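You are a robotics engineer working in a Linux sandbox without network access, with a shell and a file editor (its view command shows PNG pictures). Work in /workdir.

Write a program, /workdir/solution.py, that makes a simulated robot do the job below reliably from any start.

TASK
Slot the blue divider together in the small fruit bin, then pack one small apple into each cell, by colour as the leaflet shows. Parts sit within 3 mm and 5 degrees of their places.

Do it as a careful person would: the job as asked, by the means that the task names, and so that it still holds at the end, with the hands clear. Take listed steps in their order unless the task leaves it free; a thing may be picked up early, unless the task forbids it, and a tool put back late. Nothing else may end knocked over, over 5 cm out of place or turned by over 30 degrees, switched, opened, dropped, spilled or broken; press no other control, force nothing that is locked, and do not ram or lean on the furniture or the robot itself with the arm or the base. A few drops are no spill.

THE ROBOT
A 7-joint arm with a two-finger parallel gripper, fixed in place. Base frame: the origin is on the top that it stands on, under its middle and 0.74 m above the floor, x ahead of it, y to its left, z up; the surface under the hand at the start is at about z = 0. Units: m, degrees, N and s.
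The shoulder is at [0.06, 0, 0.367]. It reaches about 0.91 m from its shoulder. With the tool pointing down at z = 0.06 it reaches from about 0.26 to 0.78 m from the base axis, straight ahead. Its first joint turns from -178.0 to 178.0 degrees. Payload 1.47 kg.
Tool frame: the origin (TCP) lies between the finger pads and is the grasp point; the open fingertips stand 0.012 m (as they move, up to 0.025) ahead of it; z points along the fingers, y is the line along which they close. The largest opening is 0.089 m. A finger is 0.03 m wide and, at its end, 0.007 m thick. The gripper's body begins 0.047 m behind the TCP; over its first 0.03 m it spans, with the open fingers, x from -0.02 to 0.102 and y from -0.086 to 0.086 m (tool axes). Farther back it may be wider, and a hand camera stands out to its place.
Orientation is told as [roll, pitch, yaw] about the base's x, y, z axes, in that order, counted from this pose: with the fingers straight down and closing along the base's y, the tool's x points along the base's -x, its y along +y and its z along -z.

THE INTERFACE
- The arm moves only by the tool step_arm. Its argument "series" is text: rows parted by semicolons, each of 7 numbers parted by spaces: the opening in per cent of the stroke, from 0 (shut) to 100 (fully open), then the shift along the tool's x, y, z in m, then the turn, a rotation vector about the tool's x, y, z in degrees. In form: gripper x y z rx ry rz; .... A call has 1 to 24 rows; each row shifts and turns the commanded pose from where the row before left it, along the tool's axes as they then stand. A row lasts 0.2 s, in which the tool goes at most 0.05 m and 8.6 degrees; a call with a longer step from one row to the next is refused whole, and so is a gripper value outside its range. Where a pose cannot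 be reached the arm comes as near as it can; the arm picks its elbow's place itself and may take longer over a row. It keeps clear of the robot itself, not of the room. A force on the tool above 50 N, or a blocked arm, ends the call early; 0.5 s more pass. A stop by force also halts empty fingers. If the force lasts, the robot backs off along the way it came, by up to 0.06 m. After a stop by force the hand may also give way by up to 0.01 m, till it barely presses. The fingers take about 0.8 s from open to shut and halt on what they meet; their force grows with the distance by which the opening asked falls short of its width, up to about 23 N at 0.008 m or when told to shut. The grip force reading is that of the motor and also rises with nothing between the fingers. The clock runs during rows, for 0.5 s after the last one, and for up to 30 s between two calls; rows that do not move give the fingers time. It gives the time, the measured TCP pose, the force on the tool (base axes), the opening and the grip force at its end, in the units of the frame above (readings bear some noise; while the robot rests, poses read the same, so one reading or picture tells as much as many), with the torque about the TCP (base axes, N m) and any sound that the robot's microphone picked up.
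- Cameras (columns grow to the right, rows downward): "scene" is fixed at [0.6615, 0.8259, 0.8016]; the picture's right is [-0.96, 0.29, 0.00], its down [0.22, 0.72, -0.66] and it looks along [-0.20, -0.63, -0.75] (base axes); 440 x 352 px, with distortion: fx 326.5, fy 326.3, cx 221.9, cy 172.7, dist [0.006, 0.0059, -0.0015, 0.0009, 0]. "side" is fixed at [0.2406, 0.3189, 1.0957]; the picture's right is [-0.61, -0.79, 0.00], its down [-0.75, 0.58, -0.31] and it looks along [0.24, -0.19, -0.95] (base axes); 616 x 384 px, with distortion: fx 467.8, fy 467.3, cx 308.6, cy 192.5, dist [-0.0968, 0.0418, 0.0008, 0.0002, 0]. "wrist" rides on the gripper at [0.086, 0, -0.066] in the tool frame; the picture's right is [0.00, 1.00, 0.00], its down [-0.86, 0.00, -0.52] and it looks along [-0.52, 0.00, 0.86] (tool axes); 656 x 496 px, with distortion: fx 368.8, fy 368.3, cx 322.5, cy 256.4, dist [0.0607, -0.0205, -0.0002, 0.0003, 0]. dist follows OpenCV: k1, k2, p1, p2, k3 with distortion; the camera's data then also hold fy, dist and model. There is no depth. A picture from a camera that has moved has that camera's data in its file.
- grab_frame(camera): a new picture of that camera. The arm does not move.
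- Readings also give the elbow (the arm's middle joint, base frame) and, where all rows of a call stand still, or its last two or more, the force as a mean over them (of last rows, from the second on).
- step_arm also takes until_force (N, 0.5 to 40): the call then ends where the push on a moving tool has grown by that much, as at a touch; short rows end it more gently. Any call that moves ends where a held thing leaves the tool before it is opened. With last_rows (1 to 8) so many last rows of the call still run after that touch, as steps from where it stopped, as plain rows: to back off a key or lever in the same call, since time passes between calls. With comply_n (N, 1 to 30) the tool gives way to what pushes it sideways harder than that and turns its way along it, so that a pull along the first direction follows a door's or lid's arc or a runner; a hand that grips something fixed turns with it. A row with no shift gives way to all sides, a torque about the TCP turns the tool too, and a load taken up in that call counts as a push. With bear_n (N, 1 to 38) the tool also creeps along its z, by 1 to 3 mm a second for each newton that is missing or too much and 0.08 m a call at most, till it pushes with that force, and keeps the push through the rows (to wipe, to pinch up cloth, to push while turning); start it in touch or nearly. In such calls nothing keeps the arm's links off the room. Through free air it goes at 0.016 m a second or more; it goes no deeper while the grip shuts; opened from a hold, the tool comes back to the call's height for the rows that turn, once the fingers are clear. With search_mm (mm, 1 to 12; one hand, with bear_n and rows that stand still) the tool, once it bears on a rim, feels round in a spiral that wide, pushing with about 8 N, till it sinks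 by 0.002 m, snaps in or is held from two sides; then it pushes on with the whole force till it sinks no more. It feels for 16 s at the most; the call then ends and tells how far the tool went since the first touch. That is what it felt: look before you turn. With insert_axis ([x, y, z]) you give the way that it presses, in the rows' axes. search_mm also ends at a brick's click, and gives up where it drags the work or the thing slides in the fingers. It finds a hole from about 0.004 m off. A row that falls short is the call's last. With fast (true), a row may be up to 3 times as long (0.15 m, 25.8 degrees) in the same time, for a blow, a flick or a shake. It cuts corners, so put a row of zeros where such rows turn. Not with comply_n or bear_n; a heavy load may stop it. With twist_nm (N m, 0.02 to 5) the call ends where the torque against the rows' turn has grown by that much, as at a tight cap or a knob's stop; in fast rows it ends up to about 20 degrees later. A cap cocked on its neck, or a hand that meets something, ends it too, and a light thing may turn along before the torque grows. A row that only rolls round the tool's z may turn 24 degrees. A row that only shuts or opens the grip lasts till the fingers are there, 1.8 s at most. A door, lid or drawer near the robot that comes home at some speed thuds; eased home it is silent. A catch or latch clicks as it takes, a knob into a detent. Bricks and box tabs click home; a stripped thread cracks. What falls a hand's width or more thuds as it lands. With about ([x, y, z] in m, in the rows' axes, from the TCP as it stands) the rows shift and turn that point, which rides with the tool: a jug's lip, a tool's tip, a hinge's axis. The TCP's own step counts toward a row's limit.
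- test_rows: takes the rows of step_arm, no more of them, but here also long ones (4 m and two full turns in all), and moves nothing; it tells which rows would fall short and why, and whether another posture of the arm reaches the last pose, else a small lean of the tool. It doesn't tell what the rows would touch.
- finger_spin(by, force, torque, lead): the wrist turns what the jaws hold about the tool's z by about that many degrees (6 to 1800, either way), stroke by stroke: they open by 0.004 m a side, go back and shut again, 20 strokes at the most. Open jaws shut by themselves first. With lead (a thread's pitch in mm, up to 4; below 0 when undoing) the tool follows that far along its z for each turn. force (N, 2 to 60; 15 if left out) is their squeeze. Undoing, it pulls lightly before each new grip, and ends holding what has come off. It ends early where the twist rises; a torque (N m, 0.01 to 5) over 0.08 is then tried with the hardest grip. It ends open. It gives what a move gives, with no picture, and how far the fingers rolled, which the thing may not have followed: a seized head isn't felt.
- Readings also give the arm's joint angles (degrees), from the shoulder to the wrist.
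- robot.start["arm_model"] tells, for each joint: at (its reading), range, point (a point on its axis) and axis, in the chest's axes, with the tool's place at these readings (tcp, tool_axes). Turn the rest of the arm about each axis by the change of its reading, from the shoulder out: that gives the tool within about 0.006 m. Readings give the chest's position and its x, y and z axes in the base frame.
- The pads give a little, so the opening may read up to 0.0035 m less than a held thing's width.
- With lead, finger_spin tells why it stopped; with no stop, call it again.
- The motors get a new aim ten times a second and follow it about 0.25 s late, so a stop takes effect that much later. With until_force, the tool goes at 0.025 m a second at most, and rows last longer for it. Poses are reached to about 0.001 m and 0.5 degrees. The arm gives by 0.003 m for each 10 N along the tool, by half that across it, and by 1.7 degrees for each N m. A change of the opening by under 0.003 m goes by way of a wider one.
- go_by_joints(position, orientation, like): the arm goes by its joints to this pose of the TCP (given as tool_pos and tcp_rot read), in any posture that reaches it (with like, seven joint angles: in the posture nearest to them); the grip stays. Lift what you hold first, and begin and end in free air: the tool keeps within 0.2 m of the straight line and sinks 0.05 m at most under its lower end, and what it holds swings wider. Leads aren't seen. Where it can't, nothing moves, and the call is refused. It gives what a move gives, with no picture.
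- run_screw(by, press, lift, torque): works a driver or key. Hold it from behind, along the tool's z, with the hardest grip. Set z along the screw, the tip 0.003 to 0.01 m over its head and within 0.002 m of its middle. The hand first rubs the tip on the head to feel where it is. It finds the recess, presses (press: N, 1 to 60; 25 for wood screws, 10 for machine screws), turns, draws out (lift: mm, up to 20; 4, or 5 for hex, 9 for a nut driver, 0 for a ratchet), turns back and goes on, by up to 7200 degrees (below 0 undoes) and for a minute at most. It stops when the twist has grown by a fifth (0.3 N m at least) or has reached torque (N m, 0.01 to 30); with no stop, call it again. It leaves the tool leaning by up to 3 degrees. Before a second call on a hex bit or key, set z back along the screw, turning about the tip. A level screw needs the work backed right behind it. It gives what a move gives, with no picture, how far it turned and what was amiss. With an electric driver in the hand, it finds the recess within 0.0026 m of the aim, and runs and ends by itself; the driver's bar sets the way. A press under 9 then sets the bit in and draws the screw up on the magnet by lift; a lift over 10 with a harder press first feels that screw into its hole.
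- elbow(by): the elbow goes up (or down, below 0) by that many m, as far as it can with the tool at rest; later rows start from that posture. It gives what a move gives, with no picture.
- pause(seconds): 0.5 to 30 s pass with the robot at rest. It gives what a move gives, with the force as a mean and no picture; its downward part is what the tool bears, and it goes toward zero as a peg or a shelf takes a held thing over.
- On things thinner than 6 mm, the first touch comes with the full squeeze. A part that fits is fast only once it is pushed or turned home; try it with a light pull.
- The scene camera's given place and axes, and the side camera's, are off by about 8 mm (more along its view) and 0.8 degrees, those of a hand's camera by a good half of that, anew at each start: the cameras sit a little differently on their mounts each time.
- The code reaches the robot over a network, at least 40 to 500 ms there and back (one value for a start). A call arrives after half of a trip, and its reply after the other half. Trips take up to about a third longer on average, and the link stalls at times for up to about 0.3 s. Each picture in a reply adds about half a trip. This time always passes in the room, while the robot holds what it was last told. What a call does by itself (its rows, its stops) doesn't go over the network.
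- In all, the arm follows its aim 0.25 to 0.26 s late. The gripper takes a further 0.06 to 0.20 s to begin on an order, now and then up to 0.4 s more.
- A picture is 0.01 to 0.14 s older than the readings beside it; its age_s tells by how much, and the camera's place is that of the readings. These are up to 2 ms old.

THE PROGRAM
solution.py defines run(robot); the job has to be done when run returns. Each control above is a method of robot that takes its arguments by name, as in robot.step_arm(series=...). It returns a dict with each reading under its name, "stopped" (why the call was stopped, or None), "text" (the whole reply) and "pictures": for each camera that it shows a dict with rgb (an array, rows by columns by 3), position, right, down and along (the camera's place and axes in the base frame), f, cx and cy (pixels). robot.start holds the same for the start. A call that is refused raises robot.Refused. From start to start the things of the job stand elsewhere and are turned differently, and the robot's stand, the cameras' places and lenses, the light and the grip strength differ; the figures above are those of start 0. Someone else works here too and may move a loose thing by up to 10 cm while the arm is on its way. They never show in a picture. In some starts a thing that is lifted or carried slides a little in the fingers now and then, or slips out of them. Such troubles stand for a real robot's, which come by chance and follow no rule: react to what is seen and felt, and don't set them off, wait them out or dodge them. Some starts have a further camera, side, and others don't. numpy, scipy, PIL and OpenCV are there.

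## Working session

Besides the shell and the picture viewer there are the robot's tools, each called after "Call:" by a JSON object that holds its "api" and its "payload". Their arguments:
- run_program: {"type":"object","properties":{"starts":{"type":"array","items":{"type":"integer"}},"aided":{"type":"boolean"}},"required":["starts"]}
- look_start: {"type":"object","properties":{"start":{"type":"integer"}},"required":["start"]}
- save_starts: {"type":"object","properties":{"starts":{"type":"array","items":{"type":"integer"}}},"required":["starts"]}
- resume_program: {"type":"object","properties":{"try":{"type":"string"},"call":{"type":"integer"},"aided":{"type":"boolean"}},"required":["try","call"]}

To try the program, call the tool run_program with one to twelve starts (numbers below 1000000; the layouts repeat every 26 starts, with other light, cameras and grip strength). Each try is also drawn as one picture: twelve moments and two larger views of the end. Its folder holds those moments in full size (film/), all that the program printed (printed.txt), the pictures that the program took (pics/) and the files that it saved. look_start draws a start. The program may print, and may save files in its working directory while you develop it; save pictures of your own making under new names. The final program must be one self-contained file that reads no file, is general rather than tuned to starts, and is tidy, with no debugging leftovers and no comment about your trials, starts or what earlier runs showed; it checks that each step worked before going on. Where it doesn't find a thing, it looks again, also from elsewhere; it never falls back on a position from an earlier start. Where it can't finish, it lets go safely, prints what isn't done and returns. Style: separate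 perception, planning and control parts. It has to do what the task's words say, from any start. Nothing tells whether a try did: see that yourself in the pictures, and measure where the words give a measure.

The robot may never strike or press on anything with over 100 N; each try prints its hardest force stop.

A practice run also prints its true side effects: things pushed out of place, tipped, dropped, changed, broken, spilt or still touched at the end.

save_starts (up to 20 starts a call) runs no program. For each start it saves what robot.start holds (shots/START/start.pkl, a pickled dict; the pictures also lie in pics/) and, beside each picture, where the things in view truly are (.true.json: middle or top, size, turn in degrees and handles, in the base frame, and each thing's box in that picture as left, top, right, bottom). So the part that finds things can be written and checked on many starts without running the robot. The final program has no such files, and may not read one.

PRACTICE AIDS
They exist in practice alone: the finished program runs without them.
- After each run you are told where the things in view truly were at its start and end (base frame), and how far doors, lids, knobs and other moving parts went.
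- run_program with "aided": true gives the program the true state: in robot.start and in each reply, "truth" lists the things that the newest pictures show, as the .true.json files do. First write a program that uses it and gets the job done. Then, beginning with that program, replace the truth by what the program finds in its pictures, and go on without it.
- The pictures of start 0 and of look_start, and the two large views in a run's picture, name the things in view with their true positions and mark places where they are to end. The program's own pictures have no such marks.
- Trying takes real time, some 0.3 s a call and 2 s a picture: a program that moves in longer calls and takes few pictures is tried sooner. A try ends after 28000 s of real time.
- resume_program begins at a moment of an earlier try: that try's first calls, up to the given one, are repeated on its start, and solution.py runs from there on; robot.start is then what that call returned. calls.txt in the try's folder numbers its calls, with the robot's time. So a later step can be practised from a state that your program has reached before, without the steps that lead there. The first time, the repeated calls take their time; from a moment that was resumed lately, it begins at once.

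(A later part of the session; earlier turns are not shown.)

```bash
cd /workdir && sed -n 1,520p src/10_see.py
```

```text
# ======================================================================================
# Perception
# ======================================================================================

DBG, SIZES = [], []  # DEV
Strip = namedtuple("Strip", "kind pose stray", defaults=[False])   # stray: not standing in the rack
Apple = namedtuple("Apple", "colour middle outline")   # outline: level offsets from the middle


def colour_mask(rgb, colour):
    r, g, b = np.moveaxis(np.asarray(rgb, np.float32) + 1.0, -1, 0)
    if colour == "orange":
        return (g > 0.40 * r) & (g < 0.77 * r + 25 * (r > 250)) & (b < 0.62 * g) & (b < 0.45 * r) & (r > 60)
    if colour == "red":
        return (g < 0.52 * r) & (b > 0.62 * g) & (b < 0.6 * r) & (r > 45)
    if colour == "yellow":
        return (g > 0.75 * r + 22 * (r > 250)) & (g < 1.12 * r) & (b < 0.57 * g) & (r > 75)
    if colour == "green":
        return (g > 1.12 * r) & (b < 0.6 * g) & (g > 55)
    if colour == "blue":
        deep = (b > 1.9 * r) & (b > 1.45 * g) & (b > 40)
        return deep | ((b > 1.25 * r) & (b > 1.25 * g) & (g > 0.96 * r) & (b > 125))
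    if colour == "bluish":
        return ((b > 1.3 * r + 3) & (b > 1.3 * g + 3)) | colour_mask(rgb, "blue")
    raise ValueError(colour)


class View:
    """A picture with its camera. A mount is the camera's error: a shift and a turn in its axes."""

    def __init__(self, picture, mount=None):
        self.rgb = np.asarray(picture["rgb"], np.float32)
        self.smooth = cv2.GaussianBlur(self.rgb, (0, 0), 0.8)
        self.size = np.array(self.rgb.shape[1::-1])
        self.focal = np.array([picture["f"], picture.get("fy", picture["f"])], float)
        self.centre = np.array([picture["cx"], picture["cy"]], float)
        self.distortion = np.array(picture.get("dist", np.zeros(5)), float)
        axes = np.column_stack([picture["right"], picture["down"], picture["along"]])
        self.told = Pose(np.array(picture["position"], float), Rotation.from_matrix(axes).as_matrix())
        self.set_mount(np.zeros(6) if mount is None else mount)
        self._masks = {}

    def set_mount(self, mount):
        self.camera = self.told @ Pose(mount[:3], turn_by(mount[3:]))

    def mask(self, colour):
        if colour not in self._masks:
            self._masks[colour] = colour_mask(self.smooth, colour)
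        return self._masks[colour]

    def project(self, points):
        seen = self.camera.local(points)
        x, y = np.moveaxis(np.clip(seen[..., :2] / np.maximum(seen[..., 2:], 1e-4), -1.5, 1.5), -1, 0)
        k1, k2, p1, p2, k3 = self.distortion
        rr = x * x + y * y
        gain = 1 + rr * (k1 + rr * (k2 + rr * k3))
        bent = [x * gain + 2 * p1 * x * y + p2 * (rr + 2 * x * x),
                y * gain + 2 * p2 * x * y + p1 * (rr + 2 * y * y)]
        return np.stack(bent, -1) * self.focal + self.centre

    def rays(self, pixels):
        flat = (np.asarray(pixels, float).reshape(-1, 1, 2) - self.centre) / self.focal
        straight = cv2.undistortPoints(flat, np.eye(3), self.distortion)[:, 0]
        return unit(np.column_stack([straight, np.ones(len(straight))])) @ self.camera.R.T

    def on_level(self, pixels, z):
        """Where the pixels' rays meet the height z; far away for rays that never do."""
        rays = self.rays(pixels)
        return self.camera.p + rays * ((z - self.camera.p[2]) / np.minimum(rays[:, 2:], -1e-3))

    def inside(self, pixels, margin=0):
        return ((pixels >= margin) & (pixels <= self.size - 1 - margin)).all(-1)

    def unbent(self, points):
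        """Where the points would be in a picture without distortion."""
        seen = self.camera.local(points)
        return self.focal * seen[..., :2] / np.maximum(seen[..., 2:], 1e-4)

    def plate(self):
        """The part of the picture that the robot's plate may take up."""
        rows, columns = np.arange(0, self.size[1], 4), np.arange(0, self.size[0], 4)
        pixels = grid(rows, columns)[:, ::-1] + 1.5
        gaps = [box_distance(self.on_level(pixels, z), PLATE) for z in np.linspace(PLATE[0][2], PLATE[1][2], 5)]
        gaps = np.min(gaps, axis=0).reshape(len(rows), len(columns))
        return cv2.resize(gaps, tuple(self.size.tolist())) < 0.008

    def pixels_per_metre(self, point):
        return self.focal[0] / max(self.camera.local(point)[2], 1e-3)

    def share(self, colour, points):
        """The share of the points in view that show the colour; None if most are out of view."""
        pixels = self.project(points)
        seen = self.inside(pixels)
        return float(sample(self.mask(colour), pixels[seen]).mean()) if seen.mean() > 0.5 else None


def sample(image, pixels):
    return map_coordinates(np.asarray(image, np.float32), [pixels[..., 1], pixels[..., 0]],
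                           order=1, mode="nearest")


def blobs(mask, least_area):
    """The pixels of each connected patch of the mask, largest first."""
    _, labels, stats, _ = cv2.connectedComponentsWithStats(mask.astype(np.uint8))
    areas = stats[1:, cv2.CC_STAT_AREA]
    return [np.argwhere(labels == i + 1)[:, ::-1].astype(float)
            for i in np.argsort(-areas) if areas[i] >= least_area]


def find_edges(view, channel, pixels, normals, reach, least_step):
    """Where the channel falls most steeply along each normal, and whether that is a clear edge."""
    offsets = np.arange(-reach - 1, reach + 1.01, 0.25)
    lines = pixels[:, None] + offsets[None, :, None] * normals[:, None]
    profile = sample(channel, lines)
    fall = profile[:, :-8] - profile[:, 8:]
    best = fall.argmax(1)
    rows = np.arange(len(best))
    near = np.abs(np.arange(fall.shape[1]) - best[:, None]) <= 6
    weight = np.maximum(fall - 0.6 * fall[rows, best][:, None], 0) * near + 1e-9
    offset = (weight * offsets[4:-4]).sum(1) / weight.sum(1)
    clear = (view.inside(lines, 1).all(1) & (fall[rows, best] > least_step)
             & (best > 0) & (best < fall.shape[1] - 1))
    return pixels + offset[:, None] * normals, clear


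def main_axis(points):
    return np.linalg.svd(points - points.mean(0), full_matrices=False)[2][0]


class Outline:
    """The outline of a patch of pixels, to be compared with that of a convex shape.

    Where the patch meets the picture's border or a hidden part, the shape may go on.
    """

    def __init__(self, view, pixels, hidden, grow=0.0):
        self.view = view
        angles = np.arange(72) * np.pi / 36
        self.directions = np.column_stack([np.cos(angles), np.sin(angles)])
        seen = view.inside(pixels, 2) & (sample(cv2.dilate(hidden.astype(np.uint8), np.ones((9, 9))), pixels) == 0)
        extent = pixels @ self.directions.T
        self.extent = extent.max(0) + grow
        self.extremes = pixels[extent.argmax(0)]
        self.known = extent[~seen].max(0, initial=-np.inf) < self.extent - 6
        border = np.vstack([pixels[seen][::1 + seen.sum() // 100], self.extremes[:1]])
        self.border = view.unbent(view.camera.p + view.rays(border))

    def errors(self, corners):
        """By how many pixels the shape reaches past the patch, in each direction."""
        over = (self.view.project(corners) @ self.directions.T).max(0) - self.extent
        return np.where(self.known, over, np.minimum(over, 0))

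    def border_errors(self, corners):
        """By how many pixels some of the patch's pixels lie outside the shape."""
        shape = self.view.unbent(corners)
        hull = shape[cv2.convexHull(shape.astype(np.float32), returnPoints=False)[:, 0]]
        normals = unit((np.roll(hull, -1, 0) - hull)[:, ::-1] * [1, -1])
        return ((self.border[:, None] - hull) * normals).sum(-1).max(1)


# ---- the bin -------------------------------------------------------------------------

def spot_bin(view):
    """The bin's rough pose from its orange outline, or None."""
    mask = cv2.morphologyEx(view.mask("orange").astype(np.uint8), cv2.MORPH_OPEN, np.ones((3, 3)))
    divider = view.mask("blue") | view.mask("red") | view.mask("yellow") | view.mask("green")
    filled = cv2.morphologyEx(mask, cv2.MORPH_CLOSE, np.ones((15, 15))).astype(bool)
    best = None
    for pixels in blobs(mask.astype(bool) | (filled & divider), 600)[:2]:
        outline = Outline(view, pixels, view.plate, 0.5)
        middle = view.on_level(pixels.mean(0), BIN_RIM)[0]
        scale = view.pixels_per_metre(middle)
        for heading in range(0, 180, 30):
            fit = least_squares(
                lambda v: outline.errors(upright(v[0], v[1], 0, v[2]).apply(bin_corners())) / scale,
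                [middle[0], middle[1], heading], loss="cauchy", f_scale=0.004, x_scale=[0.01, 0.01, 5])
            if np.median(np.abs(fit.fun)) < 0.012 and (best is None or fit.cost < best.cost):
                best = fit
    return None if best is None else upright(best.x[0], best.x[1], 0, best.x[2])


def align_on_bin(view, bin_pose):
    """The mount of a fixed camera that puts the bin, whose pose is known, where the view shows it."""
    seen = spot_bin(view)
    if seen is None:
        return np.zeros(6)
    pixels = view.project(turned_like(seen, bin_pose).apply(bin_corners()))

    def errors(mount):
        view.set_mount(mount)
        off = view.project(bin_pose.apply(bin_corners())) - pixels
        return np.append(off.ravel() / 2, mount / ([0.01] * 3 + [0.8] * 3))

    return least_squares(errors, np.zeros(6), x_scale=[0.01] * 3 + [0.8] * 3).x


def rim_edges(view, pose, reach):
    """The rim's edges that face the camera cleanly, found near where the pose puts them.

    Gives the points in the bin's frame, the axis that each one's edge fixes, the pixels found,
    the edges' normals in the picture, and how many points were looked for.
    """
    eye = pose.local(view.camera.p)
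    r, g, b = np.moveaxis(view.rgb, -1, 0)
    kinds = [(BIN_OUTER, BIN_RIM - 0.0003, r - b, 0.0, 25), (BIN_INNER, BIN_RIM + 0.0003, -g, 0.03, 15)]
    found, sought, lit = [], 0, view.smooth[..., 0] > 70
    for (half, z, channel, inset, step), axis, side in itertools.product(kinds[:2 if reach <= 4 else 1], (0, 1), (-1, 1)):
        if side * eye[axis] > half[axis] - inset:
            continue
        points = np.full((40, 3), z)
        points[:, axis] = side * half[axis]
        points[:, 1 - axis] = np.linspace(-0.9, 0.9, 40) * half[1 - axis]
        pixels = view.project(pose.apply(points))
        along = unit(view.project(pose.apply(points + 0.001 * np.eye(3)[1 - axis])) - pixels + 1e-9)
        outward = view.project(pose.apply(points + 0.001 * side * np.eye(3)[axis])) - pixels
        normals = unit(outward - (outward * along).sum(1, keepdims=True) * along + 1e-9)
        edges, clear = find_edges(view, channel, pixels, normals, reach, step)
        clear &= sample(view.mask("orange"), edges - 2.5 * normals) > 0.5
        sought += (view.inside(pixels, 8) & (sample(lit, pixels) > 0.5)).sum()
        found.append((points[clear], np.full(clear.sum(), axis), edges[clear], normals[clear]))
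    return [np.concatenate(part) for part in zip(*found)] + [sought]


def rim_errors(view, pose, edges):
    points, _, pixels, normals, _ = edges
    return ((view.project(pose.apply(points)) - pixels) * normals).sum(1)


def rim_is_matched(view, pose, edges):
    good = np.abs(rim_errors(view, pose, edges)) < 1.0
    return good.sum() > 0.55 * edges[4] and min((good & (edges[1] == axis)).sum() for axis in (0, 1)) >= 12


def bin_is_there(view, pose):
    """Whether what the view shows of the rim is where the pose puts it."""
    edges = rim_edges(view, pose, 4)
    good = np.abs(rim_errors(view, pose, edges)) < 2.5
    return good.sum() >= max(12, 0.3 * edges[4])


def fit_bin(view, guess):
    """The bin's exact pose from a guess that is a few millimetres off at most, or None."""
    v = np.array([guess.p[0], guess.p[1], guess.heading])

    def pose_of(v):
        return upright(v[0], v[1], guess.p[2], v[2])

    for reach in (12, 6, 3, 3):
        edges = rim_edges(view, pose_of(v), reach)
        start = v
        v = least_squares(lambda v: np.append(rim_errors(view, pose_of(v), edges), (v - start) / [0.01, 0.01, 4]),
                          v, loss="cauchy", f_scale=reach / 6, x_scale=[0.001, 0.001, 0.4]).x
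    return pose_of(v) if rim_is_matched(view, pose_of(v), edges) else None


def calibrate_on_bin(views, guess):
    """The bin's pose and the hand camera's mount from several views of the bin, or None."""
    v = np.array([guess.p[0], guess.p[1], 0.0, guess.heading, 0, 0, 0, 0, 0, 0])
    spread = np.array([1, 1, 0.0002, 100] + [0.005] * 3 + [0.6] * 3)
    prior = v.copy()

    def mounted(v):
        for view in views:
            view.set_mount(v[4:])
        return upright(*v[:4])

    def errors(v):
        pose = mounted(v)
        return np.concatenate([rim_errors(view, pose, e) for view, e in zip(views, edges)] + [(v - prior) / spread])

    for reach in (24, 14, 8, 3, 3):
        pose = mounted(v)
        edges = [rim_edges(view, pose, reach) for view in views]
        v = least_squares(errors, v, loss="cauchy", f_scale=reach / 6,
                          x_scale=[0.001] * 3 + [0.3] + [0.001] * 3 + [0.2] * 3).x
    pose = mounted(v)
    if all(rim_is_matched(view, pose, e) for view, e in zip(views, edges)):
        return pose, v[4:]
    return None


# ---- the leaflet ---------------------------------------------------------------------

def saturation(rgb):
    return 1 - (rgb.min(-1) + 8) / (rgb.max(-1) + 8)


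def sheet_samples():
    """Points of the leaflet that are printed in colour, and points close by them that are blank."""
    square = np.array([place for place in grid(*[[-1, -0.5, 0, 0.5, 1]] * 2) if np.abs(place).max() == 1])
    pictures = ([(middle, SKETCH_SIDES) for middle in SKETCHES]
                + [(CLOSE_UP, np.diag(CLOSE_UP_HALF)), (PLAN, np.diag(PLAN_HALF))])
    printed = np.vstack([middle + size * square @ sides for middle, sides in pictures for size in (0.45, 0.88)])
    near = np.vstack([middle + 1.14 * square @ sides for middle, sides in pictures])
    margins = np.vstack([grid([-0.204, 0.204], np.linspace(0.02, 0.29, 10)),
                         grid(np.linspace(-0.19, 0.19, 14), [0.146, 0.243]), grid(np.linspace(0.08, 0.19, 5), [0.29])])
    return on_sheet(printed), on_sheet(np.vstack([near, margins]))


class LeafletMatch:
    """How much places (x, y, heading) look like the leaflet: colour in its pictures, paper between."""

    def __init__(self, view):
        self.view = view
        colourful = np.clip((saturation(view.smooth) - 0.18) / 0.2, 0, 1)
        paper = (1 - colourful) * (view.smooth.max(-1) > 70)
        self.parts = list(zip(sheet_samples(), (colourful, paper)))

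    def scores(self, places, every=1):
        c, s = np.cos(np.radians(places[:, 2:])), np.sin(np.radians(places[:, 2:]))
        score = 1.0
        for points, image in self.parts:
            x, y, z = points[::every].T
            world = np.stack([places[:, :1] + c * x - s * y, places[:, 1:2] + s * x + c * y, z + 0 * c], -1)
            pixels = self.view.project(world)
            score = score * np.where(self.view.inside(pixels), sample(image, pixels), 0.4).mean(1)
        return score


def spot_leaflet(view, around, reach):
    """The leaflet's pose within reach of a point, facing the robot's side, or None."""
    match = LeafletMatch(view)
    steps = np.arange(-reach, reach + 0.001, 0.025)
    places = grid(around[0] + steps, around[1] + steps, np.arange(-180, 180, 10))
    facing = wrap(places[:, 2] + 90 - bearing(places.T))
    places = places[(np.abs(facing) < 70) & (np.hypot(places[:, 0], places[:, 1]) > 0.3)]
    if len(places) == 0:
        return None
    scores = np.concatenate([match.scores(part, 5) for part in np.array_split(places, 1 + len(places) // 1000)])
    scale = np.array([0.01, 0.01, 3.0])
    fits = [minimize(lambda v: -match.scores((v * scale)[None])[0], place / scale, method="Nelder-Mead",
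                     options={"initial_simplex": place / scale + np.vstack([np.zeros(3), np.eye(3)]), "xatol": 0.02})
            for place in places[np.argsort(-scores)[:8]]]
    best = min(fits, key=lambda fit: fit.fun)
    x, y, heading = best.x * scale
    return upright(x, y, 0, heading) if -best.fun > 0.36 else None


def sheet_colour(view, leaflet, place, radius):
    """The apple colour that is printed at a place on the leaflet, or None."""
    points = leaflet.apply(on_sheet(place + radius * grid(*[np.linspace(-0.7, 0.7, 5)] * 2)))
    shares = {colour: view.share(colour, points) or 0.0 for colour in APPLE_COLOURS}
    colour = max(shares, key=shares.get)
    return colour if shares[colour] > 0.5 else None


def read_leaflet(view, leaflet):
    """The colour for each (column, row) of the picture "from above" and the colours' order; or None."""
    pitch = CELL_PITCH * PLAN_HALF / BIN_OUTER
    plan = {cell: sheet_colour(view, leaflet, PLAN + pitch * cell, 0.005) for cell in CELLS}
    if None in plan.values():
        return None
    icons = [sheet_colour(view, leaflet, np.array(place), 0.007) for place in STEP_ICONS]
    return plan, list(dict.fromkeys([colour for colour in icons if colour] + list(APPLE_COLOURS)))


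def behind_leaflet(view, leaflet, point):
    """Whether the leaflet's sheet is what the view shows in the point's direction."""
    right, up = on_sheet(np.eye(2))
    axes = np.array([right, up, np.cross(right, up)])
    eye, end = leaflet.local([view.camera.p, point]) @ axes.T
    if eye[2] * end[2] >= 0:
        return False
    x, y, _ = eye + (end - eye) * eye[2] / (eye[2] - end[2])
    return abs(x) < LEAFLET_WIDTH / 2 and 0 < y < LEAFLET_SHEET


# ---- the strips ----------------------------------------------------------------------

def spot_colour(view, colour, z, keep):
    """The middle of the largest gathering of a colour at the height z among the points kept."""
    pixels = np.argwhere(view.mask(colour))[:, ::-1]
    pixels = pixels[::max(1, len(pixels) // 1500)]
    if len(pixels) < 20:
        return None
    points = view.on_level(pixels, z)
    points = points[keep(points)]
    if len(points) < 20:
        return None
    near = np.linalg.norm(points[:, None] - points[None], axis=-1) < 0.16
    return points[near[near.sum(1).argmax()]].mean(0)


def blue_outline(view, pixels, hidden):
    """A blue patch's outline, its border found to a part of a pixel."""
    patch = np.zeros(view.rgb.shape[:2], np.uint8)
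    patch[pixels[:, 1].astype(int), pixels[:, 0].astype(int)] = 1
    border = np.vstack(cv2.findContours(patch, cv2.RETR_EXTERNAL, cv2.CHAIN_APPROX_NONE)[0])[:, 0].astype(float)
    soft = cv2.GaussianBlur(patch.astype(np.float32), (0, 0), 1.5)
    normals = -unit(np.column_stack([sample(np.gradient(soft, axis=a), border) for a in (1, 0)]) + 1e-9)
    edges, clear = find_edges(view, view.rgb[..., 2] - view.rgb[..., 0], border, normals, 2.5, 20)
    return Outline(view, np.where(clear[:, None], edges, border), hidden)


def blue_patches(view, hidden):
    """The patches outside the hidden part that are blue at their core. A strip's shaded faces are only bluish."""
    closed = cv2.morphologyEx((view.mask("bluish") > hidden).astype(np.uint8), cv2.MORPH_CLOSE, np.ones((5, 5)))
    return [pixels for pixels in blobs(closed, 200) if sample(view.mask("blue"), pixels).mean() > 0.4]


def notch_contrast(view, strip):
    """By what share the blue is weaker where the strip's notches should be than beside them."""
    x, edge = NOTCHES[strip.kind]
    along = (x * SIDES[:, None] + np.linspace(-0.009, 0.009, 19)).ravel()
    pixels = view.project(strip.pose.apply(grid(along, [0], edge * np.array([0.016, 0.0175, 0.019]))))
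    blue = sample(view.rgb[..., 2] - view.rgb[..., 0], pixels).reshape(2, 19, 3).mean(-1)
    beside = np.minimum(blue[:, :3].mean(1), blue[:, -3:].mean(1))
    return float(np.mean([1 - row[5:14].min() / level for row, level in zip(blue, beside) if level > 15] or 0))


def fit_strip(outlines, kind, pose_of, guesses, scales):
    """The strip that fits the outlines best, with its pose given by some numbers; and its errors."""
    def errors(v, *measures):
        pose = pose_of(v)
        return np.concatenate([measure(outline, pose.apply(corners)) / outline.view.pixels_per_metre(pose.p)
                               for outline in outlines for measure in measures])

    def refine(guess, loss, *measures):
        return least_squares(lambda v: np.append(errors(v, *measures), 3e-5 * (v - guess) / scales), guess,
                             loss=loss, f_scale=0.0005, x_scale=scales, max_nfev=40)

    corners, both = strip_corners(kind), (Outline.errors, Outline.border_errors)
    fit = min((refine(refine(guess, "soft_l1", *both).x, "cauchy", *both) for guess in guesses), key=lambda fit: fit.cost)
    return Strip(kind, pose_of(fit.x)), np.abs(errors(fit.x, Outline.errors))


def find_standing_strips(view, floor):
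    """The strips that stand apart on their edges at the height floor. One end may be hidden."""
    def pose_of(v):
        return upright(v[0], v[1], floor + STRIP_HEIGHT / 2, v[2]) @ rolled(v[3], -STRIP_HEIGHT / 2)

    strips = []
    for pixels in blue_patches(view, view.plate):
        points = view.on_level(pixels[::3], floor + 0.75 * STRIP_HEIGHT)
        along = main_axis(points)
        if not 0.14 < np.ptp(points @ along) < 0.33 or not view.inside(pixels, 2).all():
            continue
        outlines = [blue_outline(view, pixels, view.plate)]
        guesses = [np.array([*points.mean(0)[:2], bearing(along), lean]) for lean in (-6, 6)]
        long, short = (fit_strip(outlines, kind, pose_of, guesses, [0.001, 0.001, 0.5, 2]) for kind in ("long", "short"))
        if outlines[0].known.all():
            strip, errors = min(long, short, key=lambda fit: fit[1].max())
        else:
            strip, errors = long if notch_contrast(view, long[0]) > 0.15 else short
        DBG.append((strip, errors.max(), notch_contrast(view, long[0]), outlines[0].known.all()))  # DEV
        _, aside, above = strip.pose.local(view.camera.p)
        if errors.max() < 0.005 and abs(roll_of(strip.pose)) < 20 and abs(aside) < 0.6 * above:
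            strips.append(strip)
    return strips


def stray_outline(view, known, bin_pose, keep):
    """The outline of the blue that the known strips do not account for, at the places kept; or None."""
    def pixels_of(points):
        return np.round(view.project(points.reshape(-1, 3))).astype(np.int32)

    covered = view.plate.astype(np.uint8)
    for strip in known:
        slab = strip.pose.apply(strip_face(strip.kind)[:, None] * 1.03 + grid([0], 0.006 * SIDES, [0]))
        cv2.fillConvexPoly(covered, cv2.convexHull(pixels_of(slab)), 1)
    patches = [pixels for pixels in blue_patches(view, covered) if keep(view.on_level(pixels.mean(0), BIN_RIM / 2)[0])]
    if not patches:
        return None
    rim = np.array([[-1, -1], [-1, 1], [1, 1], [1, -1]])
    cv2.fillPoly(covered, [pixels_of(bin_pose.apply(np.column_stack([rim * half, [BIN_RIM] * 4])))
                           for half in (BIN_INNER, BIN_OUTER)], 1)
    return blue_outline(view, np.vstack([pixels for pixels in patches if len(pixels) > 0.12 * len(patches[0])]), covered)


def stray_place(outline):
    """The rough middle and heading of the strip that an outline may show."""
    ends = outline.view.on_level(outline.extremes, BIN_RIM / 2)
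    along = main_axis(ends)
    return upright(*(ends[(ends @ along).argmin()] + ends[(ends @ along).argmax()]) / 2, bearing(along))


def fit_stray_strip(outlines, kind):
    """The strip, in any pose, that the outlines from several views show; or None.

    Its frame is so chosen that its top edge leans or lies towards -y.
    """
    def pose_of(v):
        return Pose(v[:3], turn("z", v[3]) @ turn("y", v[4]) @ turn("x", v[5]))

    rough = stray_place(outlines[0])
    guesses = [np.array([*rough.p, rough.heading, 0, roll]) for roll in (30, 90, 150)]
    strip, errors = fit_strip(outlines, kind, pose_of, guesses, [0.001, 0.001, 0.002, 0.5, 1, 3])
    note("  stray fit", kind, strip.pose.p, round(strip.pose.heading, 1), "pitch", round(-57.3 * strip.pose.R[2, 0], 1), "roll", round(roll_of(strip.pose), 1), np.percentile(errors, [50, 80, 100]) * 1000)
    if np.percentile(errors, 80) > 0.002 or not -0.003 < strip.pose.p[2] < 0.1:
        return None
    pose = max((strip.pose @ rolled(over) for over in (0, 180)),
               key=lambda pose: sum(notch_contrast(outline.view, Strip(kind, pose)) for outline in outlines))
    return Strip(kind, pose @ upright(0, 0, 0, 180 * (roll_of(pose) < 0)), True)


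def strip_is_there(view, strip):
    """Whether a close view shows the strip's top edge where it is thought to be."""
    side = np.sign(strip.pose.local(view.camera.p)[0])
    shares = [view.share("blue", strip.pose.apply(grid(side * np.linspace(0, 0.075, 30), [y], [STRIP_HEIGHT / 2]))) or 0.0
              for y in (-0.007, -0.002, 0, 0.002, 0.007)]
    return max(shares[1:4]) > 0.8 and min(shares[::4]) < 0.3


def strip_is_gone(view, strip):
    """Whether the view shows the strip's place, but not the strip."""
    share = view.share("bluish", strip.pose.apply(grid(np.linspace(-0.1, 0.1, 21), [0], [STRIP_HEIGHT / 4])))
    return share is not None and share < 0.2


def slot_is_filled(view, bin_pose, slot):
    """Whether a strip's top edge shows as a blue line against the orange all along the slot."""
    half = STRIP_LENGTH[slot.kind] / 2 - 0.006
    along = np.concatenate([np.linspace(a, b, 20) for a, b in ((-half, -0.06), (-0.03, 0.03), (0.06, half))])
    across = [-0.007, -0.002, -0.001, 0, 0.001, 0.002, 0.007]
    pixels = view.project((bin_pose @ slot.pose).apply(grid(along, across, [STRIP_HEIGHT / 2])))
    blue = (sample(view.rgb[..., 2] - view.rgb[..., 0], pixels) > 0).reshape(3, 20, 7)
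    return (blue[..., 1:-1].any(-1) & ~blue[..., ::6].all(-1)).mean(1).min() > 0.7
```

```bash
cd /workdir && sed -n 520,640p src/10_see.py; cat src/30_move.py
```

```text
# ---- the apples ----------------------------------------------------------------------

def chroma(rgb):
    logs = np.log(rgb + 12.0)
    return np.stack([logs[..., 0] - logs[..., 1], logs[..., 1] - logs[..., 2]], -1)


def cone(axis, half_angle, count=72):
    """Rays round an axis, and for each the way outward."""
    first = unit(np.cross(axis, [0.3, 0.9, 0.1]))
    angles = np.linspace(0, 2 * np.pi, count, endpoint=False)[:, None]
    outward = np.cos(angles) * first + np.sin(angles) * np.cross(axis, first)
    return np.cos(half_angle) * axis + np.sin(half_angle) * outward, outward


def fit_ball(view, colour, middle):
    """The cone of rays that grazes an apple near middle: axis, half angle and rays; or None."""
    eye = view.camera.p
    axis = unit(middle - eye)
    half_angle = np.arcsin(min(APPLE_RADIUS / np.linalg.norm(middle - eye), 0.9))
    core = view.project(eye + np.vstack([cone(axis, half_angle * f, 24)[0] for f in (0.4, 0.6, 0.75)]))
    core = core[view.inside(core) & (sample(view.mask(colour), core) > 0.5)]
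    if len(core) < 20:
        return None
    tones = chroma(view.smooth)
    own = np.median([sample(tones[..., k], core) for k in (0, 1)], axis=1)
    likeness = -np.minimum(np.linalg.norm((tones - own) * [1.5, 1.0], axis=-1), 0.7)
    for share in (0.35, 0.15, 0.1):
        rays, outward = cone(axis, half_angle)
        pixels = view.project(eye + rays)
        normals = unit(view.project(eye + rays + 0.002 * outward) - pixels + 1e-9)
        reach = max(2.0, round(share * half_angle * view.focal[0]))
        edges, clear = find_edges(view, likeness, pixels, normals, reach, 0.05)
        clear &= sample(view.mask(colour), edges - normals * max(2.0, 0.04 * half_angle * view.focal[0])) > 0.5
        if clear.sum() < 24:
            return None
        rays = view.rays(edges[clear])
        fit = least_squares(lambda v: np.arccos(np.clip(rays @ unit(axis + v[:2] @ outward[[0, 18]]), -1, 1)) - v[2],
                            [0, 0, half_angle], loss="cauchy", f_scale=0.05 * half_angle)
        axis, half_angle = unit(axis + fit.x[:2] @ outward[[0, 18]]), fit.x[2]
    rays = rays[np.abs(fit.fun) < 0.12 * half_angle]
    return (axis, half_angle, rays) if len(rays) >= 24 else None


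def measure_apple(view, colour, guess):
    """The apple of that colour near the guess, or None.

    It is taken to be at the guess's height, unless it looks so large from close by that it must lie on something.
    """
    ball = fit_ball(view, colour, guess + APPLE_BULGE * UP)
    if ball is None:
        return None
    axis, half_angle, rays = ball
    distance = (guess[2] + APPLE_BULGE - view.camera.p[2]) / min(axis[2], -1e-3)
    size = distance * np.sin(half_angle) / APPLE_RADIUS
    SIZES.append((distance, size))  # DEV
    if not 0.8 < size < 1.45:
        return None
    if size > 1.17 and distance < 0.26:
        distance /= size
    middle = view.camera.p + distance * axis - APPLE_BULGE * UP
    grazed = view.camera.p + rays * distance * np.cos(half_angle)
    return Apple(colour, middle, (grazed - middle)[:, :2])


def apple_is_there(view, apple):
    seen = measure_apple(view, apple.colour, apple.middle)
    note("  there?", seen and (seen.middle - apple.middle) * 1000)
    return seen is not None and level_distance(seen.middle, apple.middle) < 0.007


def cell_is_empty(view, bin_pose, cell):
    disc = bin_pose.apply(cell_middle(cell) + 0.015 * grid(*[np.linspace(-1, 1, 7)] * 2, [0.5]))
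    shares = [view.share(colour, disc) for colour in APPLE_COLOURS]
    return None not in shares and max(shares) < 0.4


def find_apples(view, z):
    """Round patches of an apple's colour and size, taken to have their middles at the height z."""
    apples = []
    for colour in APPLE_COLOURS:
        mask = view.mask(colour).astype(np.uint8)
        solid = np.zeros_like(mask)
        contours, family = cv2.findContours(mask, cv2.RETR_CCOMP, cv2.CHAIN_APPROX_SIMPLE)
        for contour, (_, _, _, parent) in zip(contours, family[0] if contours else []):
            if parent >= 0 and cv2.contourArea(contour) < 0.15 * cv2.contourArea(contours[parent]):
                cv2.drawContours(solid, [contour], -1, 1, -1)
        depth = cv2.distanceTransform(np.pad(mask | solid, 1), cv2.DIST_L2, 5)[1:-1, 1:-1]
        peaks = np.argwhere((depth >= 3) & (depth >= cv2.dilate(depth, np.ones((7, 7)))))
        taken = []
        for row, column in sorted(peaks.tolist(), key=lambda peak: -depth[peak[0], peak[1]]):
            guess = view.on_level([column, row], z + APPLE_BULGE)[0] - APPLE_BULGE * UP
            radius = APPLE_RADIUS * view.pixels_per_metre(guess)
            if (np.hypot(*guess[:2]) > 1.1 or not 0.55 < depth[row, column] / radius < 1.4
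                    or any(np.linalg.norm(guess - other) < 1.4 * APPLE_RADIUS for other in taken)):
                continue
            apple = measure_apple(view, colour, guess)
            if apple is not None and stands_out(view, apple):
                taken.append(apple.middle)
                apples.append(apple)
    return apples


def stands_out(view, apple):
    """Whether the apple's disc is of its colour and lies on the table, the tray or the bin."""
    eye = view.camera.p
    axis, angle = unit(apple.middle + APPLE_BULGE * UP - eye), APPLE_RADIUS / np.linalg.norm(apple.middle - eye)
    disc = eye + np.vstack([cone(axis, angle * f, 24)[0] for f in (0.45, 0.75)])
    ring = view.project(eye + cone(axis, angle * 1.35, 36)[0])
    ring = ring[view.inside(ring)]
    if (view.share(apple.colour, disc) or 0.0) < 0.7 or len(ring) < 12:
        return False
    r, g, _ = np.moveaxis(view.smooth, -1, 0)
    return sample(view.mask(apple.colour), ring).mean() < 0.45 and sample(g > 0.97 * r, ring).mean() < 0.6


# ======================================================================================
# Control
# ======================================================================================

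class Arm:
    """Moves the tool through poses.

    Rows count from the pose that was last commanded, and the arm follows that pose only to within
    a dead band. So the commanded pose is tracked, and drawn gently towards the measured one.
    """

    DEAD_BAND = np.array([0.0006] * 3 + [0.3] * 3)

    def __init__(self, robot):
        self.robot = robot
        self.opening = OPEN
        self.take(robot.start)

    def take(self, reply, aim=None):
        axes = Rotation.from_euler("xyz", reply["tcp_rot"], degrees=True).as_matrix()
        self.pose = Pose(np.array(reply["tool_pos"], float), axes @ TOOL_DOWN)
        self.joints = np.array(reply["joint angles"], float)
        self.wrench = np.array([reply["ft_force"], reply["torque"]], float)
        self.width = reply["gripper_width"]
        self.stopped = reply.get("stopped")
        if aim is None or self.stopped:
            self.aim = self.pose
        else:
            error = self.error_from(aim)
            change = error - 0.7 * np.clip(error, -self.DEAD_BAND, self.DEAD_BAND)
            self.aim = aim @ Pose(change[:3], turn_by(change[3:]))

    def error_from(self, goal):
        return np.append(goal.local(self.pose.p), turn_between(goal.R, self.pose.R))

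    def send(self, poses, **stops):
        """Runs through the poses; false if the robot stopped early."""
        for first in range(0, len(poses), 24):
            rows, last = [], self.aim
            for pose in poses[first:first + 24]:
                row = [100 * min(self.opening / OPEN, 1), *last.local(pose.p), *turn_between(last.R, pose.R)]
                rows.append(" ".join("%.5f" % number for number in row))
                last = pose
            self.take(self.robot.step_arm(series=";".join(rows), **stops), last)
            if self.stopped:
                return False
        return True

    def path(self, *legs):
        """The poses of straight moves, each given as (goal, length of a row)."""
        poses = [self.aim]
        for goal, step in legs:
            start = poses[-1]
            rotation = turn_between(start.R, goal.R)
            count = int(np.ceil(max(np.linalg.norm(goal.p - start.p) / step, np.linalg.norm(rotation) / 7.5, 1)))
            poses += [Pose(start.p + (goal.p - start.p) * k / count, start.R @ turn_by(rotation * k / count))
                      for k in range(1, count + 1)]
        return poses[1:]

    def follow(self, poses):
        if not self.send(poses + poses[-1:]):
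            raise Setback("the arm stopped: %s" % self.stopped)

    def move(self, goal, step=0.04):
        self.follow(self.path((goal, step)))

    def rise(self, by, step=0.02):
        self.move(self.aim.shifted(by * UP), step)

    def settle(self, goal):
        """Moves to the goal and corrects what is left over beyond the dead band."""
        for _ in range(3):
            self.move(goal, 0.025)
            if (np.abs(self.error_from(goal)) < 1.2 * self.DEAD_BAND).all():
                return
        if (np.abs(self.error_from(goal)) > 5 * self.DEAD_BAND).any():
            raise Setback("the arm fell short of its goal")

    def probe(self, goal, force):
        """Moves gently to the goal and rests there, so that the wrench is a mean; true if it was stopped."""
        poses = self.path((goal, 0.002))
        return not self.send(poses + poses[-1:] * 4, until_force=force)

    def feel(self, force, *legs):
        """Makes the straight moves till something pushes back with the force; true if it did.

        A touch counts once it is felt twice at the same place.
        """
        poses, touch = self.path(*legs), None
        while not self.send(poses, until_force=force):
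            if touch is not None and np.linalg.norm(self.pose.p - touch) < 0.002:
                return True
            touch = self.pose.p
            passed = np.argmin([np.linalg.norm(pose.p - touch) for pose in poses])
            poses = poses[min(passed + 1, len(poses) - 1):]
        return False

    def grip(self, opening):
        self.opening = opening
        self.send([self.aim] * 2)

    def take_posture(self, goal, joints):
        """Goes to the goal by the joints, into the posture nearest to those given."""
        angles = Rotation.from_matrix(goal.R @ TOOL_DOWN).as_euler("xyz", degrees=True)
        try:
            self.take(self.robot.go_by_joints(position=goal.p.tolist(), orientation=angles.tolist(), like=joints.tolist()))
        except self.robot.Refused:
            self.move(goal)

    def picture(self, camera):
        return self.robot.grab_frame(camera=camera)["pictures"][camera]
```

```bash
cd /workdir && cat src/20_plan.py | head -290
```

```text
# ======================================================================================
# Planning
# ======================================================================================

SHOULDER = np.array([0.06, 0.0])
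OPEN = 0.089
CAMERA_PLACE = np.array([0.086, 0.0, -0.066])
TRAVEL_HEIGHT = 0.14
MARGIN = 0.010

STRIP_GRIP_DEPTH = 0.024      # how far the fingertips reach down a strip
STRIP_OPENING = 0.034
APPLE_IN_HAND = 0.013         # how far an apple's middle is ahead of the TCP
APPLE_OPENING = 0.070
CELL_OPENING = 0.058


class Grasp(namedtuple("Grasp", "pose in_hand opening bend", defaults=[np.zeros(3)])):
    """How to take a thing: the tool's pose, the thing's pose in the tool, the opening, and the
    shift that the thing needs before it can go straight up."""

    @property
    def near(self):
        """The pose on the way in that is just clear of the thing."""
        return self.pose.shifted(-0.045 * self.pose.R[:, 2])

    @property
    def high(self):
        return self.near.at_height(self.pose.p[2] + 0.09)

    @property
    def lift(self):
        return way_up(self.bend)

    @property
    def poses(self):
        return [self.pose, self.near, self.high, *[self.pose.shifted(by) for by in self.lift[::2]]]


def fingertip(opening):
    """How far the fingertips stand ahead of the TCP."""
    return float(np.interp(opening, [0.0, 0.018, 0.036, 0.062, OPEN], [0.0247, 0.0252, 0.0245, 0.0206, 0.0124]))


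def tool_axes(yaw, lean=(0.0, 0.0, 0.0)):
    """The tool pointing down at a yaw, then leaned by a level rotation vector."""
    return turn_by(lean) @ turn("z", yaw) @ TOOL_DOWN


def azimuth(point):
    return bearing(point[:2] - SHOULDER)


def in_work_area(points):
    return (points[..., 0] > -0.2) & (np.abs(np.linalg.norm(points[..., :2], axis=-1) - 0.6) < 0.44)


def to_polar(pose):
    """Azimuth, radius, height, wrist turn and the two parts of the lean, as the shoulder sees them."""
    around = azimuth(pose.p)
    axis = np.cross(-UP, pose.R[:, 2])
    lean = axis * np.degrees(np.arccos(np.clip(-pose.R[2, 2], -1, 1))) / max(np.linalg.norm(axis), 1e-9)
    yaw = Pose(pose.p, turn_by(-lean) @ pose.R @ TOOL_DOWN).heading
    return np.array([around, np.linalg.norm(pose.p[:2] - SHOULDER), pose.p[2], wrap(180 + around - yaw),
                     *(lean @ turn("z", around))[:2]])


def wrist_turn(pose):
    """About how far the last joint is turned from its middle."""
    return wrap(180 + azimuth(pose.p) - bearing(pose.R[:, 1]) + 90)


def from_polar(polar):
    around, radius, z, wrist, lean_x, lean_y = polar
    axes = turn("z", around)
    return Pose(np.append(SHOULDER, z) + radius * axes[:, 0], tool_axes(180 + around - wrist, axes @ [lean_x, lean_y, 0]))


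def ready_pose(near):
    """A pose in the open air, not far round from the one given."""
    around, _, _, wrist, _, _ = to_polar(near)
    return from_polar([around, 0.36, 0.36, 90 * np.sign(wrist), 0, 0])


def way_up(bend):
    """Shifts that lead a thing out of its place, the last one clear of everything."""
    return np.array([bend, [*bend[:2], 0.045], [*bend[:2], 0.095 + bend[2] / 2]])


def polyline(corners):
    """Points along straight lines from the origin through the corners."""
    return np.vstack([np.linspace(a, b, 5) for a, b in zip([np.zeros(3), *corners], corners)])


def finger_boxes(opening):
    tip, half = fingertip(opening), opening / 2
    parts = [(0.015, 0.0066, tip - 0.042, tip),                   # plate
             (0.0075, 0.0137, tip - 0.042, tip - 0.0085),         # rib on its back
             (0.018, 0.020, -0.047, tip - 0.042)]                 # knuckle
    return ([((-x, half, z0), (x, half + thick, z1)) for x, thick, z0, z1 in parts]
            + [((-x, -half - thick, z0), (x, -half, z1)) for x, thick, z0, z1 in parts])


def body_boxes(opening):
    span = float(np.interp(opening, [0.0, 0.034, OPEN], [0.045, 0.053, 0.087]))
    return [((-0.020, -span, -0.085), (0.020, span, -0.047)),     # linkage
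            ((-0.040, -0.065, -0.160), (0.040, 0.065, -0.075)),   # housing
            ((0.068, -0.020, -0.105), (0.104, 0.020, -0.055)),    # camera
            ((0.040, -0.020, -0.160), (0.122, 0.020, -0.082)),    # its back and bracket
            ((-0.075, -0.030, -0.170), (-0.040, 0.030, -0.090)),  # box on the other side
            ((-0.050, -0.050, -0.300), (0.050, 0.050, -0.160))]   # wrist


def box_points(boxes):
    return np.vstack([grid(*[np.linspace(a, b, 2 + int((b - a) / 0.04)) for a, b in zip(*box)]) for box in boxes])


@functools.lru_cache
def finger_edges(opening):
    return np.vstack([grid(*np.array([low, high]).T[:2], np.linspace(low[2], high[2], 12))
                      for low, high in finger_boxes(opening)])


def finger_room(pose, opening, cell):
    """How far the fingers keep from the walls of a cell, with the tool's pose in the bin's frame."""
    points, gaps = pose.apply(finger_edges(opening)), []
    for axis, side in itertools.product((0, 1), SIDES):
        if cell[axis] == side:
            wall, top = BIN_INNER[axis], BIN_RIM
        else:
            wall, top = (2 * side * cell[axis] + 1) * GROOVES[axis] - STRIP_THICKNESS / 2, BIN_FLOOR + STRIP_HEIGHT
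        gaps.append(np.maximum(wall - side * points[:, axis], points[:, 2] - top).min())
    return min(gaps)


def hand_room(poses, opening, clutter):
    """How far the hand keeps from the table and from the clutter's points in all of the poses."""
    clutter = clutter[np.linalg.norm(clutter - poses[0].p, axis=1) < 0.16]
    points = np.vstack([pose.local(clutter) for pose in poses] + [[9, 9, 9]])
    gaps = [box_distance(points, box).min() for box in finger_boxes(opening) + body_boxes(opening)]
    return min(*gaps, poses[0].apply(finger_edges(opening))[:, 2].min())


def strip_hold(offset=0.0, lean=0.0):
    """The pose in the tool of a strip that is held by its top edge, off its middle and leaning along it."""
    reach = STRIP_GRIP_DEPTH / 2
    hand = Pose(np.array([offset, 0, reach]), turn("y", lean) @ TOOL_DOWN) @ upright(0, 0, reach - fingertip(0), 0)
    return hand.inverse() @ upright(0, 0, STRIP_GRIP_DEPTH - STRIP_HEIGHT / 2, 0)


def corner_chords(bin_pose):
    """Frames on the bin's rim whose x runs across a corner and whose y points out of the bin."""
    return [bin_pose @ upright(*sides * (BIN_INNER - 0.04), BIN_RIM, bearing(sides) - 90) for sides in grid(SIDES, SIDES)]


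def apple_hold(lean, offset=0.0):
    """The pose in the tool of an upright apple that is held with the tool leaning."""
    return Pose(np.array([offset, 0, APPLE_IN_HAND + 0.0001 * abs(lean)]), (turn("y", lean) @ TOOL_DOWN).T)


class Kinematics:
    """The arm's joints for tool poses, with the elbow kept upright."""

    LOW = np.array([-170, -110, -45, 30, -150, -85, -162])
    HIGH = np.array([170, 112, 45, 177, 150, 170, 162])
    EASE = np.array([1, 1, 0.3, 1, 1, 1, 1])

    def __init__(self, start):
        model, chest = start["arm_model"], np.array(start["chest position"], float)
        self.at = np.array(model["at"], float)
        self.points = np.array(model["point"], float) + chest
        self.axes = unit(np.array(model["axis"], float))
        self.tool = Pose(np.array(model["tcp"], float) + chest, np.array(model["tool_axes"], float).T)

    def forward(self, joints):
        """For rows of joint angles: the tool's place and axes, and each joint's point and axis."""
        R, t = np.tile(np.eye(3), (len(joints), 1, 1)), np.zeros((len(joints), 3))
        points, axes = [], []
        for i in range(7):
            points.append(R @ self.points[i] + t)
            axes.append(R @ self.axes[i])
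            R = R @ Rotation.from_rotvec(np.radians(joints[:, i:i + 1] - self.at[i]) * self.axes[i]).as_matrix()
            t = points[-1] - R @ self.points[i]
        return R @ self.tool.p + t, R @ self.tool.R, np.stack(points, 1), np.stack(axes, 1)

    def solve(self, poses):
        """Joint angles for each pose, whether they reach it within range, and the joints' points."""
        p, R = np.array([pose.p for pose in poses]), np.array([pose.R for pose in poses])
        polar = np.array([to_polar(pose) for pose in poses])
        far = np.clip((polar[:, 1] - 0.3) / 0.45, 0, 1)
        zero = np.zeros(len(poses))
        joints = np.column_stack([polar[:, 0], 70 * far - 10, zero, 155 - 85 * far, zero, 45 + zero, polar[:, 3]])
        for _ in range(25):
            place, axes, points, lines = self.forward(joints)
            error = np.hstack([p - place, 0.2 * Rotation.from_matrix(R @ axes.transpose(0, 2, 1)).as_rotvec()])
            J = np.concatenate([np.cross(lines, place[:, None] - points), 0.2 * lines], -1) * self.EASE[:, None]
            step = np.linalg.solve(J @ J.transpose(0, 2, 1) + 2e-5 * np.eye(7), J @ error[..., None])[..., 0]
            step = np.degrees(step) * self.EASE
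            joints += step * np.minimum(1, 20 / (np.abs(step).max(1, keepdims=True) + 1e-9))
        reached = (np.linalg.norm(error, axis=1) < 0.0005) & ((joints > self.LOW) & (joints < self.HIGH)).all(1)
        return joints, reached & (np.abs(polar[:, 3]) < 165), points


class Planner:
    """Chooses poses and routes that the arm reaches and that keep it off the room."""

    def __init__(self, start):
        self.kinematics = Kinematics(start)
        self.leaflet = None
        self.leaflet_margin = 0.0
        self.tried = []

    def room_distance(self, points):
        distance = np.minimum.reduce([box_distance(points, box) for box in (PLATE, POLE, COLUMN)])
        return np.minimum(distance, self.leaflet_distance(points))

    def leaflet_distance(self, points):
        """How far the points keep from the leaflet and from the unseen room behind it."""
        lean = np.radians(LEAFLET_LEAN)
        top = LEAFLET_SHEET * np.cos(lean)
        if self.leaflet is None:
            return np.maximum(points[..., 2] - top, 0.45 - np.hypot(points[..., 0], points[..., 1]))
        x, y, z = np.moveaxis(self.leaflet.local(points), -1, 0)
        sides = [np.abs(x) - LEAFLET_WIDTH / 2, z - top, y - LEAFLET_DEPTH, z * np.sin(lean) - y * np.cos(lean)]
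        return np.minimum(np.maximum.reduce(sides) - self.leaflet_margin, LEAFLET_DEPTH - 0.05 - y)

    def room_corners(self):
        corners = grid(*np.array(PLATE).T)
        if self.leaflet is None:
            return corners
        sheet = grid(LEAFLET_WIDTH * np.array([-0.5, 0.5]), np.linspace(0, LEAFLET_SHEET, 12))
        return np.vstack([corners, self.leaflet.apply(on_sheet(sheet))])

    def clearance(self, poses, opening, load=None, travelling=False, floor=LOW_THINGS):
        """For each pose, how far the hand, its load and the forearm keep from things; -1 if out of reach."""
        _, reached, joints = self.kinematics.solve(poses)
        fingers, body = box_points(finger_boxes(opening)), box_points(body_boxes(opening))
        corners = self.room_corners()
        corners = np.array([pose.local(corners) for pose in poses])
        if load is not None:
            fingers = np.vstack([fingers, load])
        fingers, body = (np.array([pose.apply(part) for pose in poses]) for part in (fingers, body))
        forearm = joints[:, 4:5] + np.linspace(0, 1, 6)[:, None] * (joints[:, 3:4] - joints[:, 4:5])
        gaps = [self.room_distance(fingers), self.room_distance(body), self.leaflet_distance(forearm) - 0.06,
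                forearm[..., 2] - 0.06 - LOW_THINGS, body[..., 2] - floor + MARGIN]
        gaps += [box_distance(corners, box) for box in finger_boxes(opening) + body_boxes(opening)]
        if travelling:
            gaps.append(fingers[..., 2] - LOW_THINGS)
        return np.where(reached, np.min([gap.min(1) for gap in gaps], axis=0), -1.0)

    def route(self, start, goal, opening, load=None):
        """Poses that lead from start to goal: round the shoulder, higher or closer in where needed."""
        ends = to_polar(start), to_polar(goal)
        needed = min(2 * MARGIN, self.clearance([start, goal], opening, load, True).clip(0.004).min() - 0.002)
        best = None
        for height, widest in sorted(itertools.product((0, 0.19, 0.25, 0.35), (1, 0.6, 0.5, 0.42, 0.35)),
                                     key=lambda way: way[0] + 1 - way[1]):
            keys = [ends[0]]
            for end in ends:
                key = end.copy()
                key[1], key[2] = np.clip(end[1], 0.3 if height else 0, widest), max(end[2], height)
                key[4:] *= end[1] <= widest
                keys.append(key)
            path = self.polar_path(keys + [ends[1]])
            gap = self.clearance(path[min(1, len(path) - 1):], opening, load, True).min()
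            if gap >= needed:
                return path
            if best is None or gap > best[0]:
                best = gap, path
        if best[0] < 0:
            raise OutOfReach("no clear way for the arm was found")
        return best[1]

    @staticmethod
    def polar_path(keys):
        path = []
        for a, b in zip(keys, keys[1:]):
            d = np.abs(b - a)
            length = np.linalg.norm([np.radians(d[0]) * max(a[1], b[1]), d[1], d[2]])
            angle = np.hypot((b[0] - a[0]) - (b[3] - a[3]), np.hypot(d[4], d[5]) + np.radians(d[0]) * 40)
            count = int(np.ceil(max(length / 0.042, angle / 7.5) - 1e-6))
            path += [from_polar(a + (b - a) * k / count) for k in range(1, count + 1)]
        return path or [from_polar(keys[-1])]

    def posture(self, pose):
        """The joint angles for the pose with the elbow upright."""
        return self.kinematics.solve([pose])[0][0]

    def can_swing(self, joints, other_joints):
        places, axes, _, _ = self.kinematics.forward(np.linspace(joints, other_joints, 9))
```

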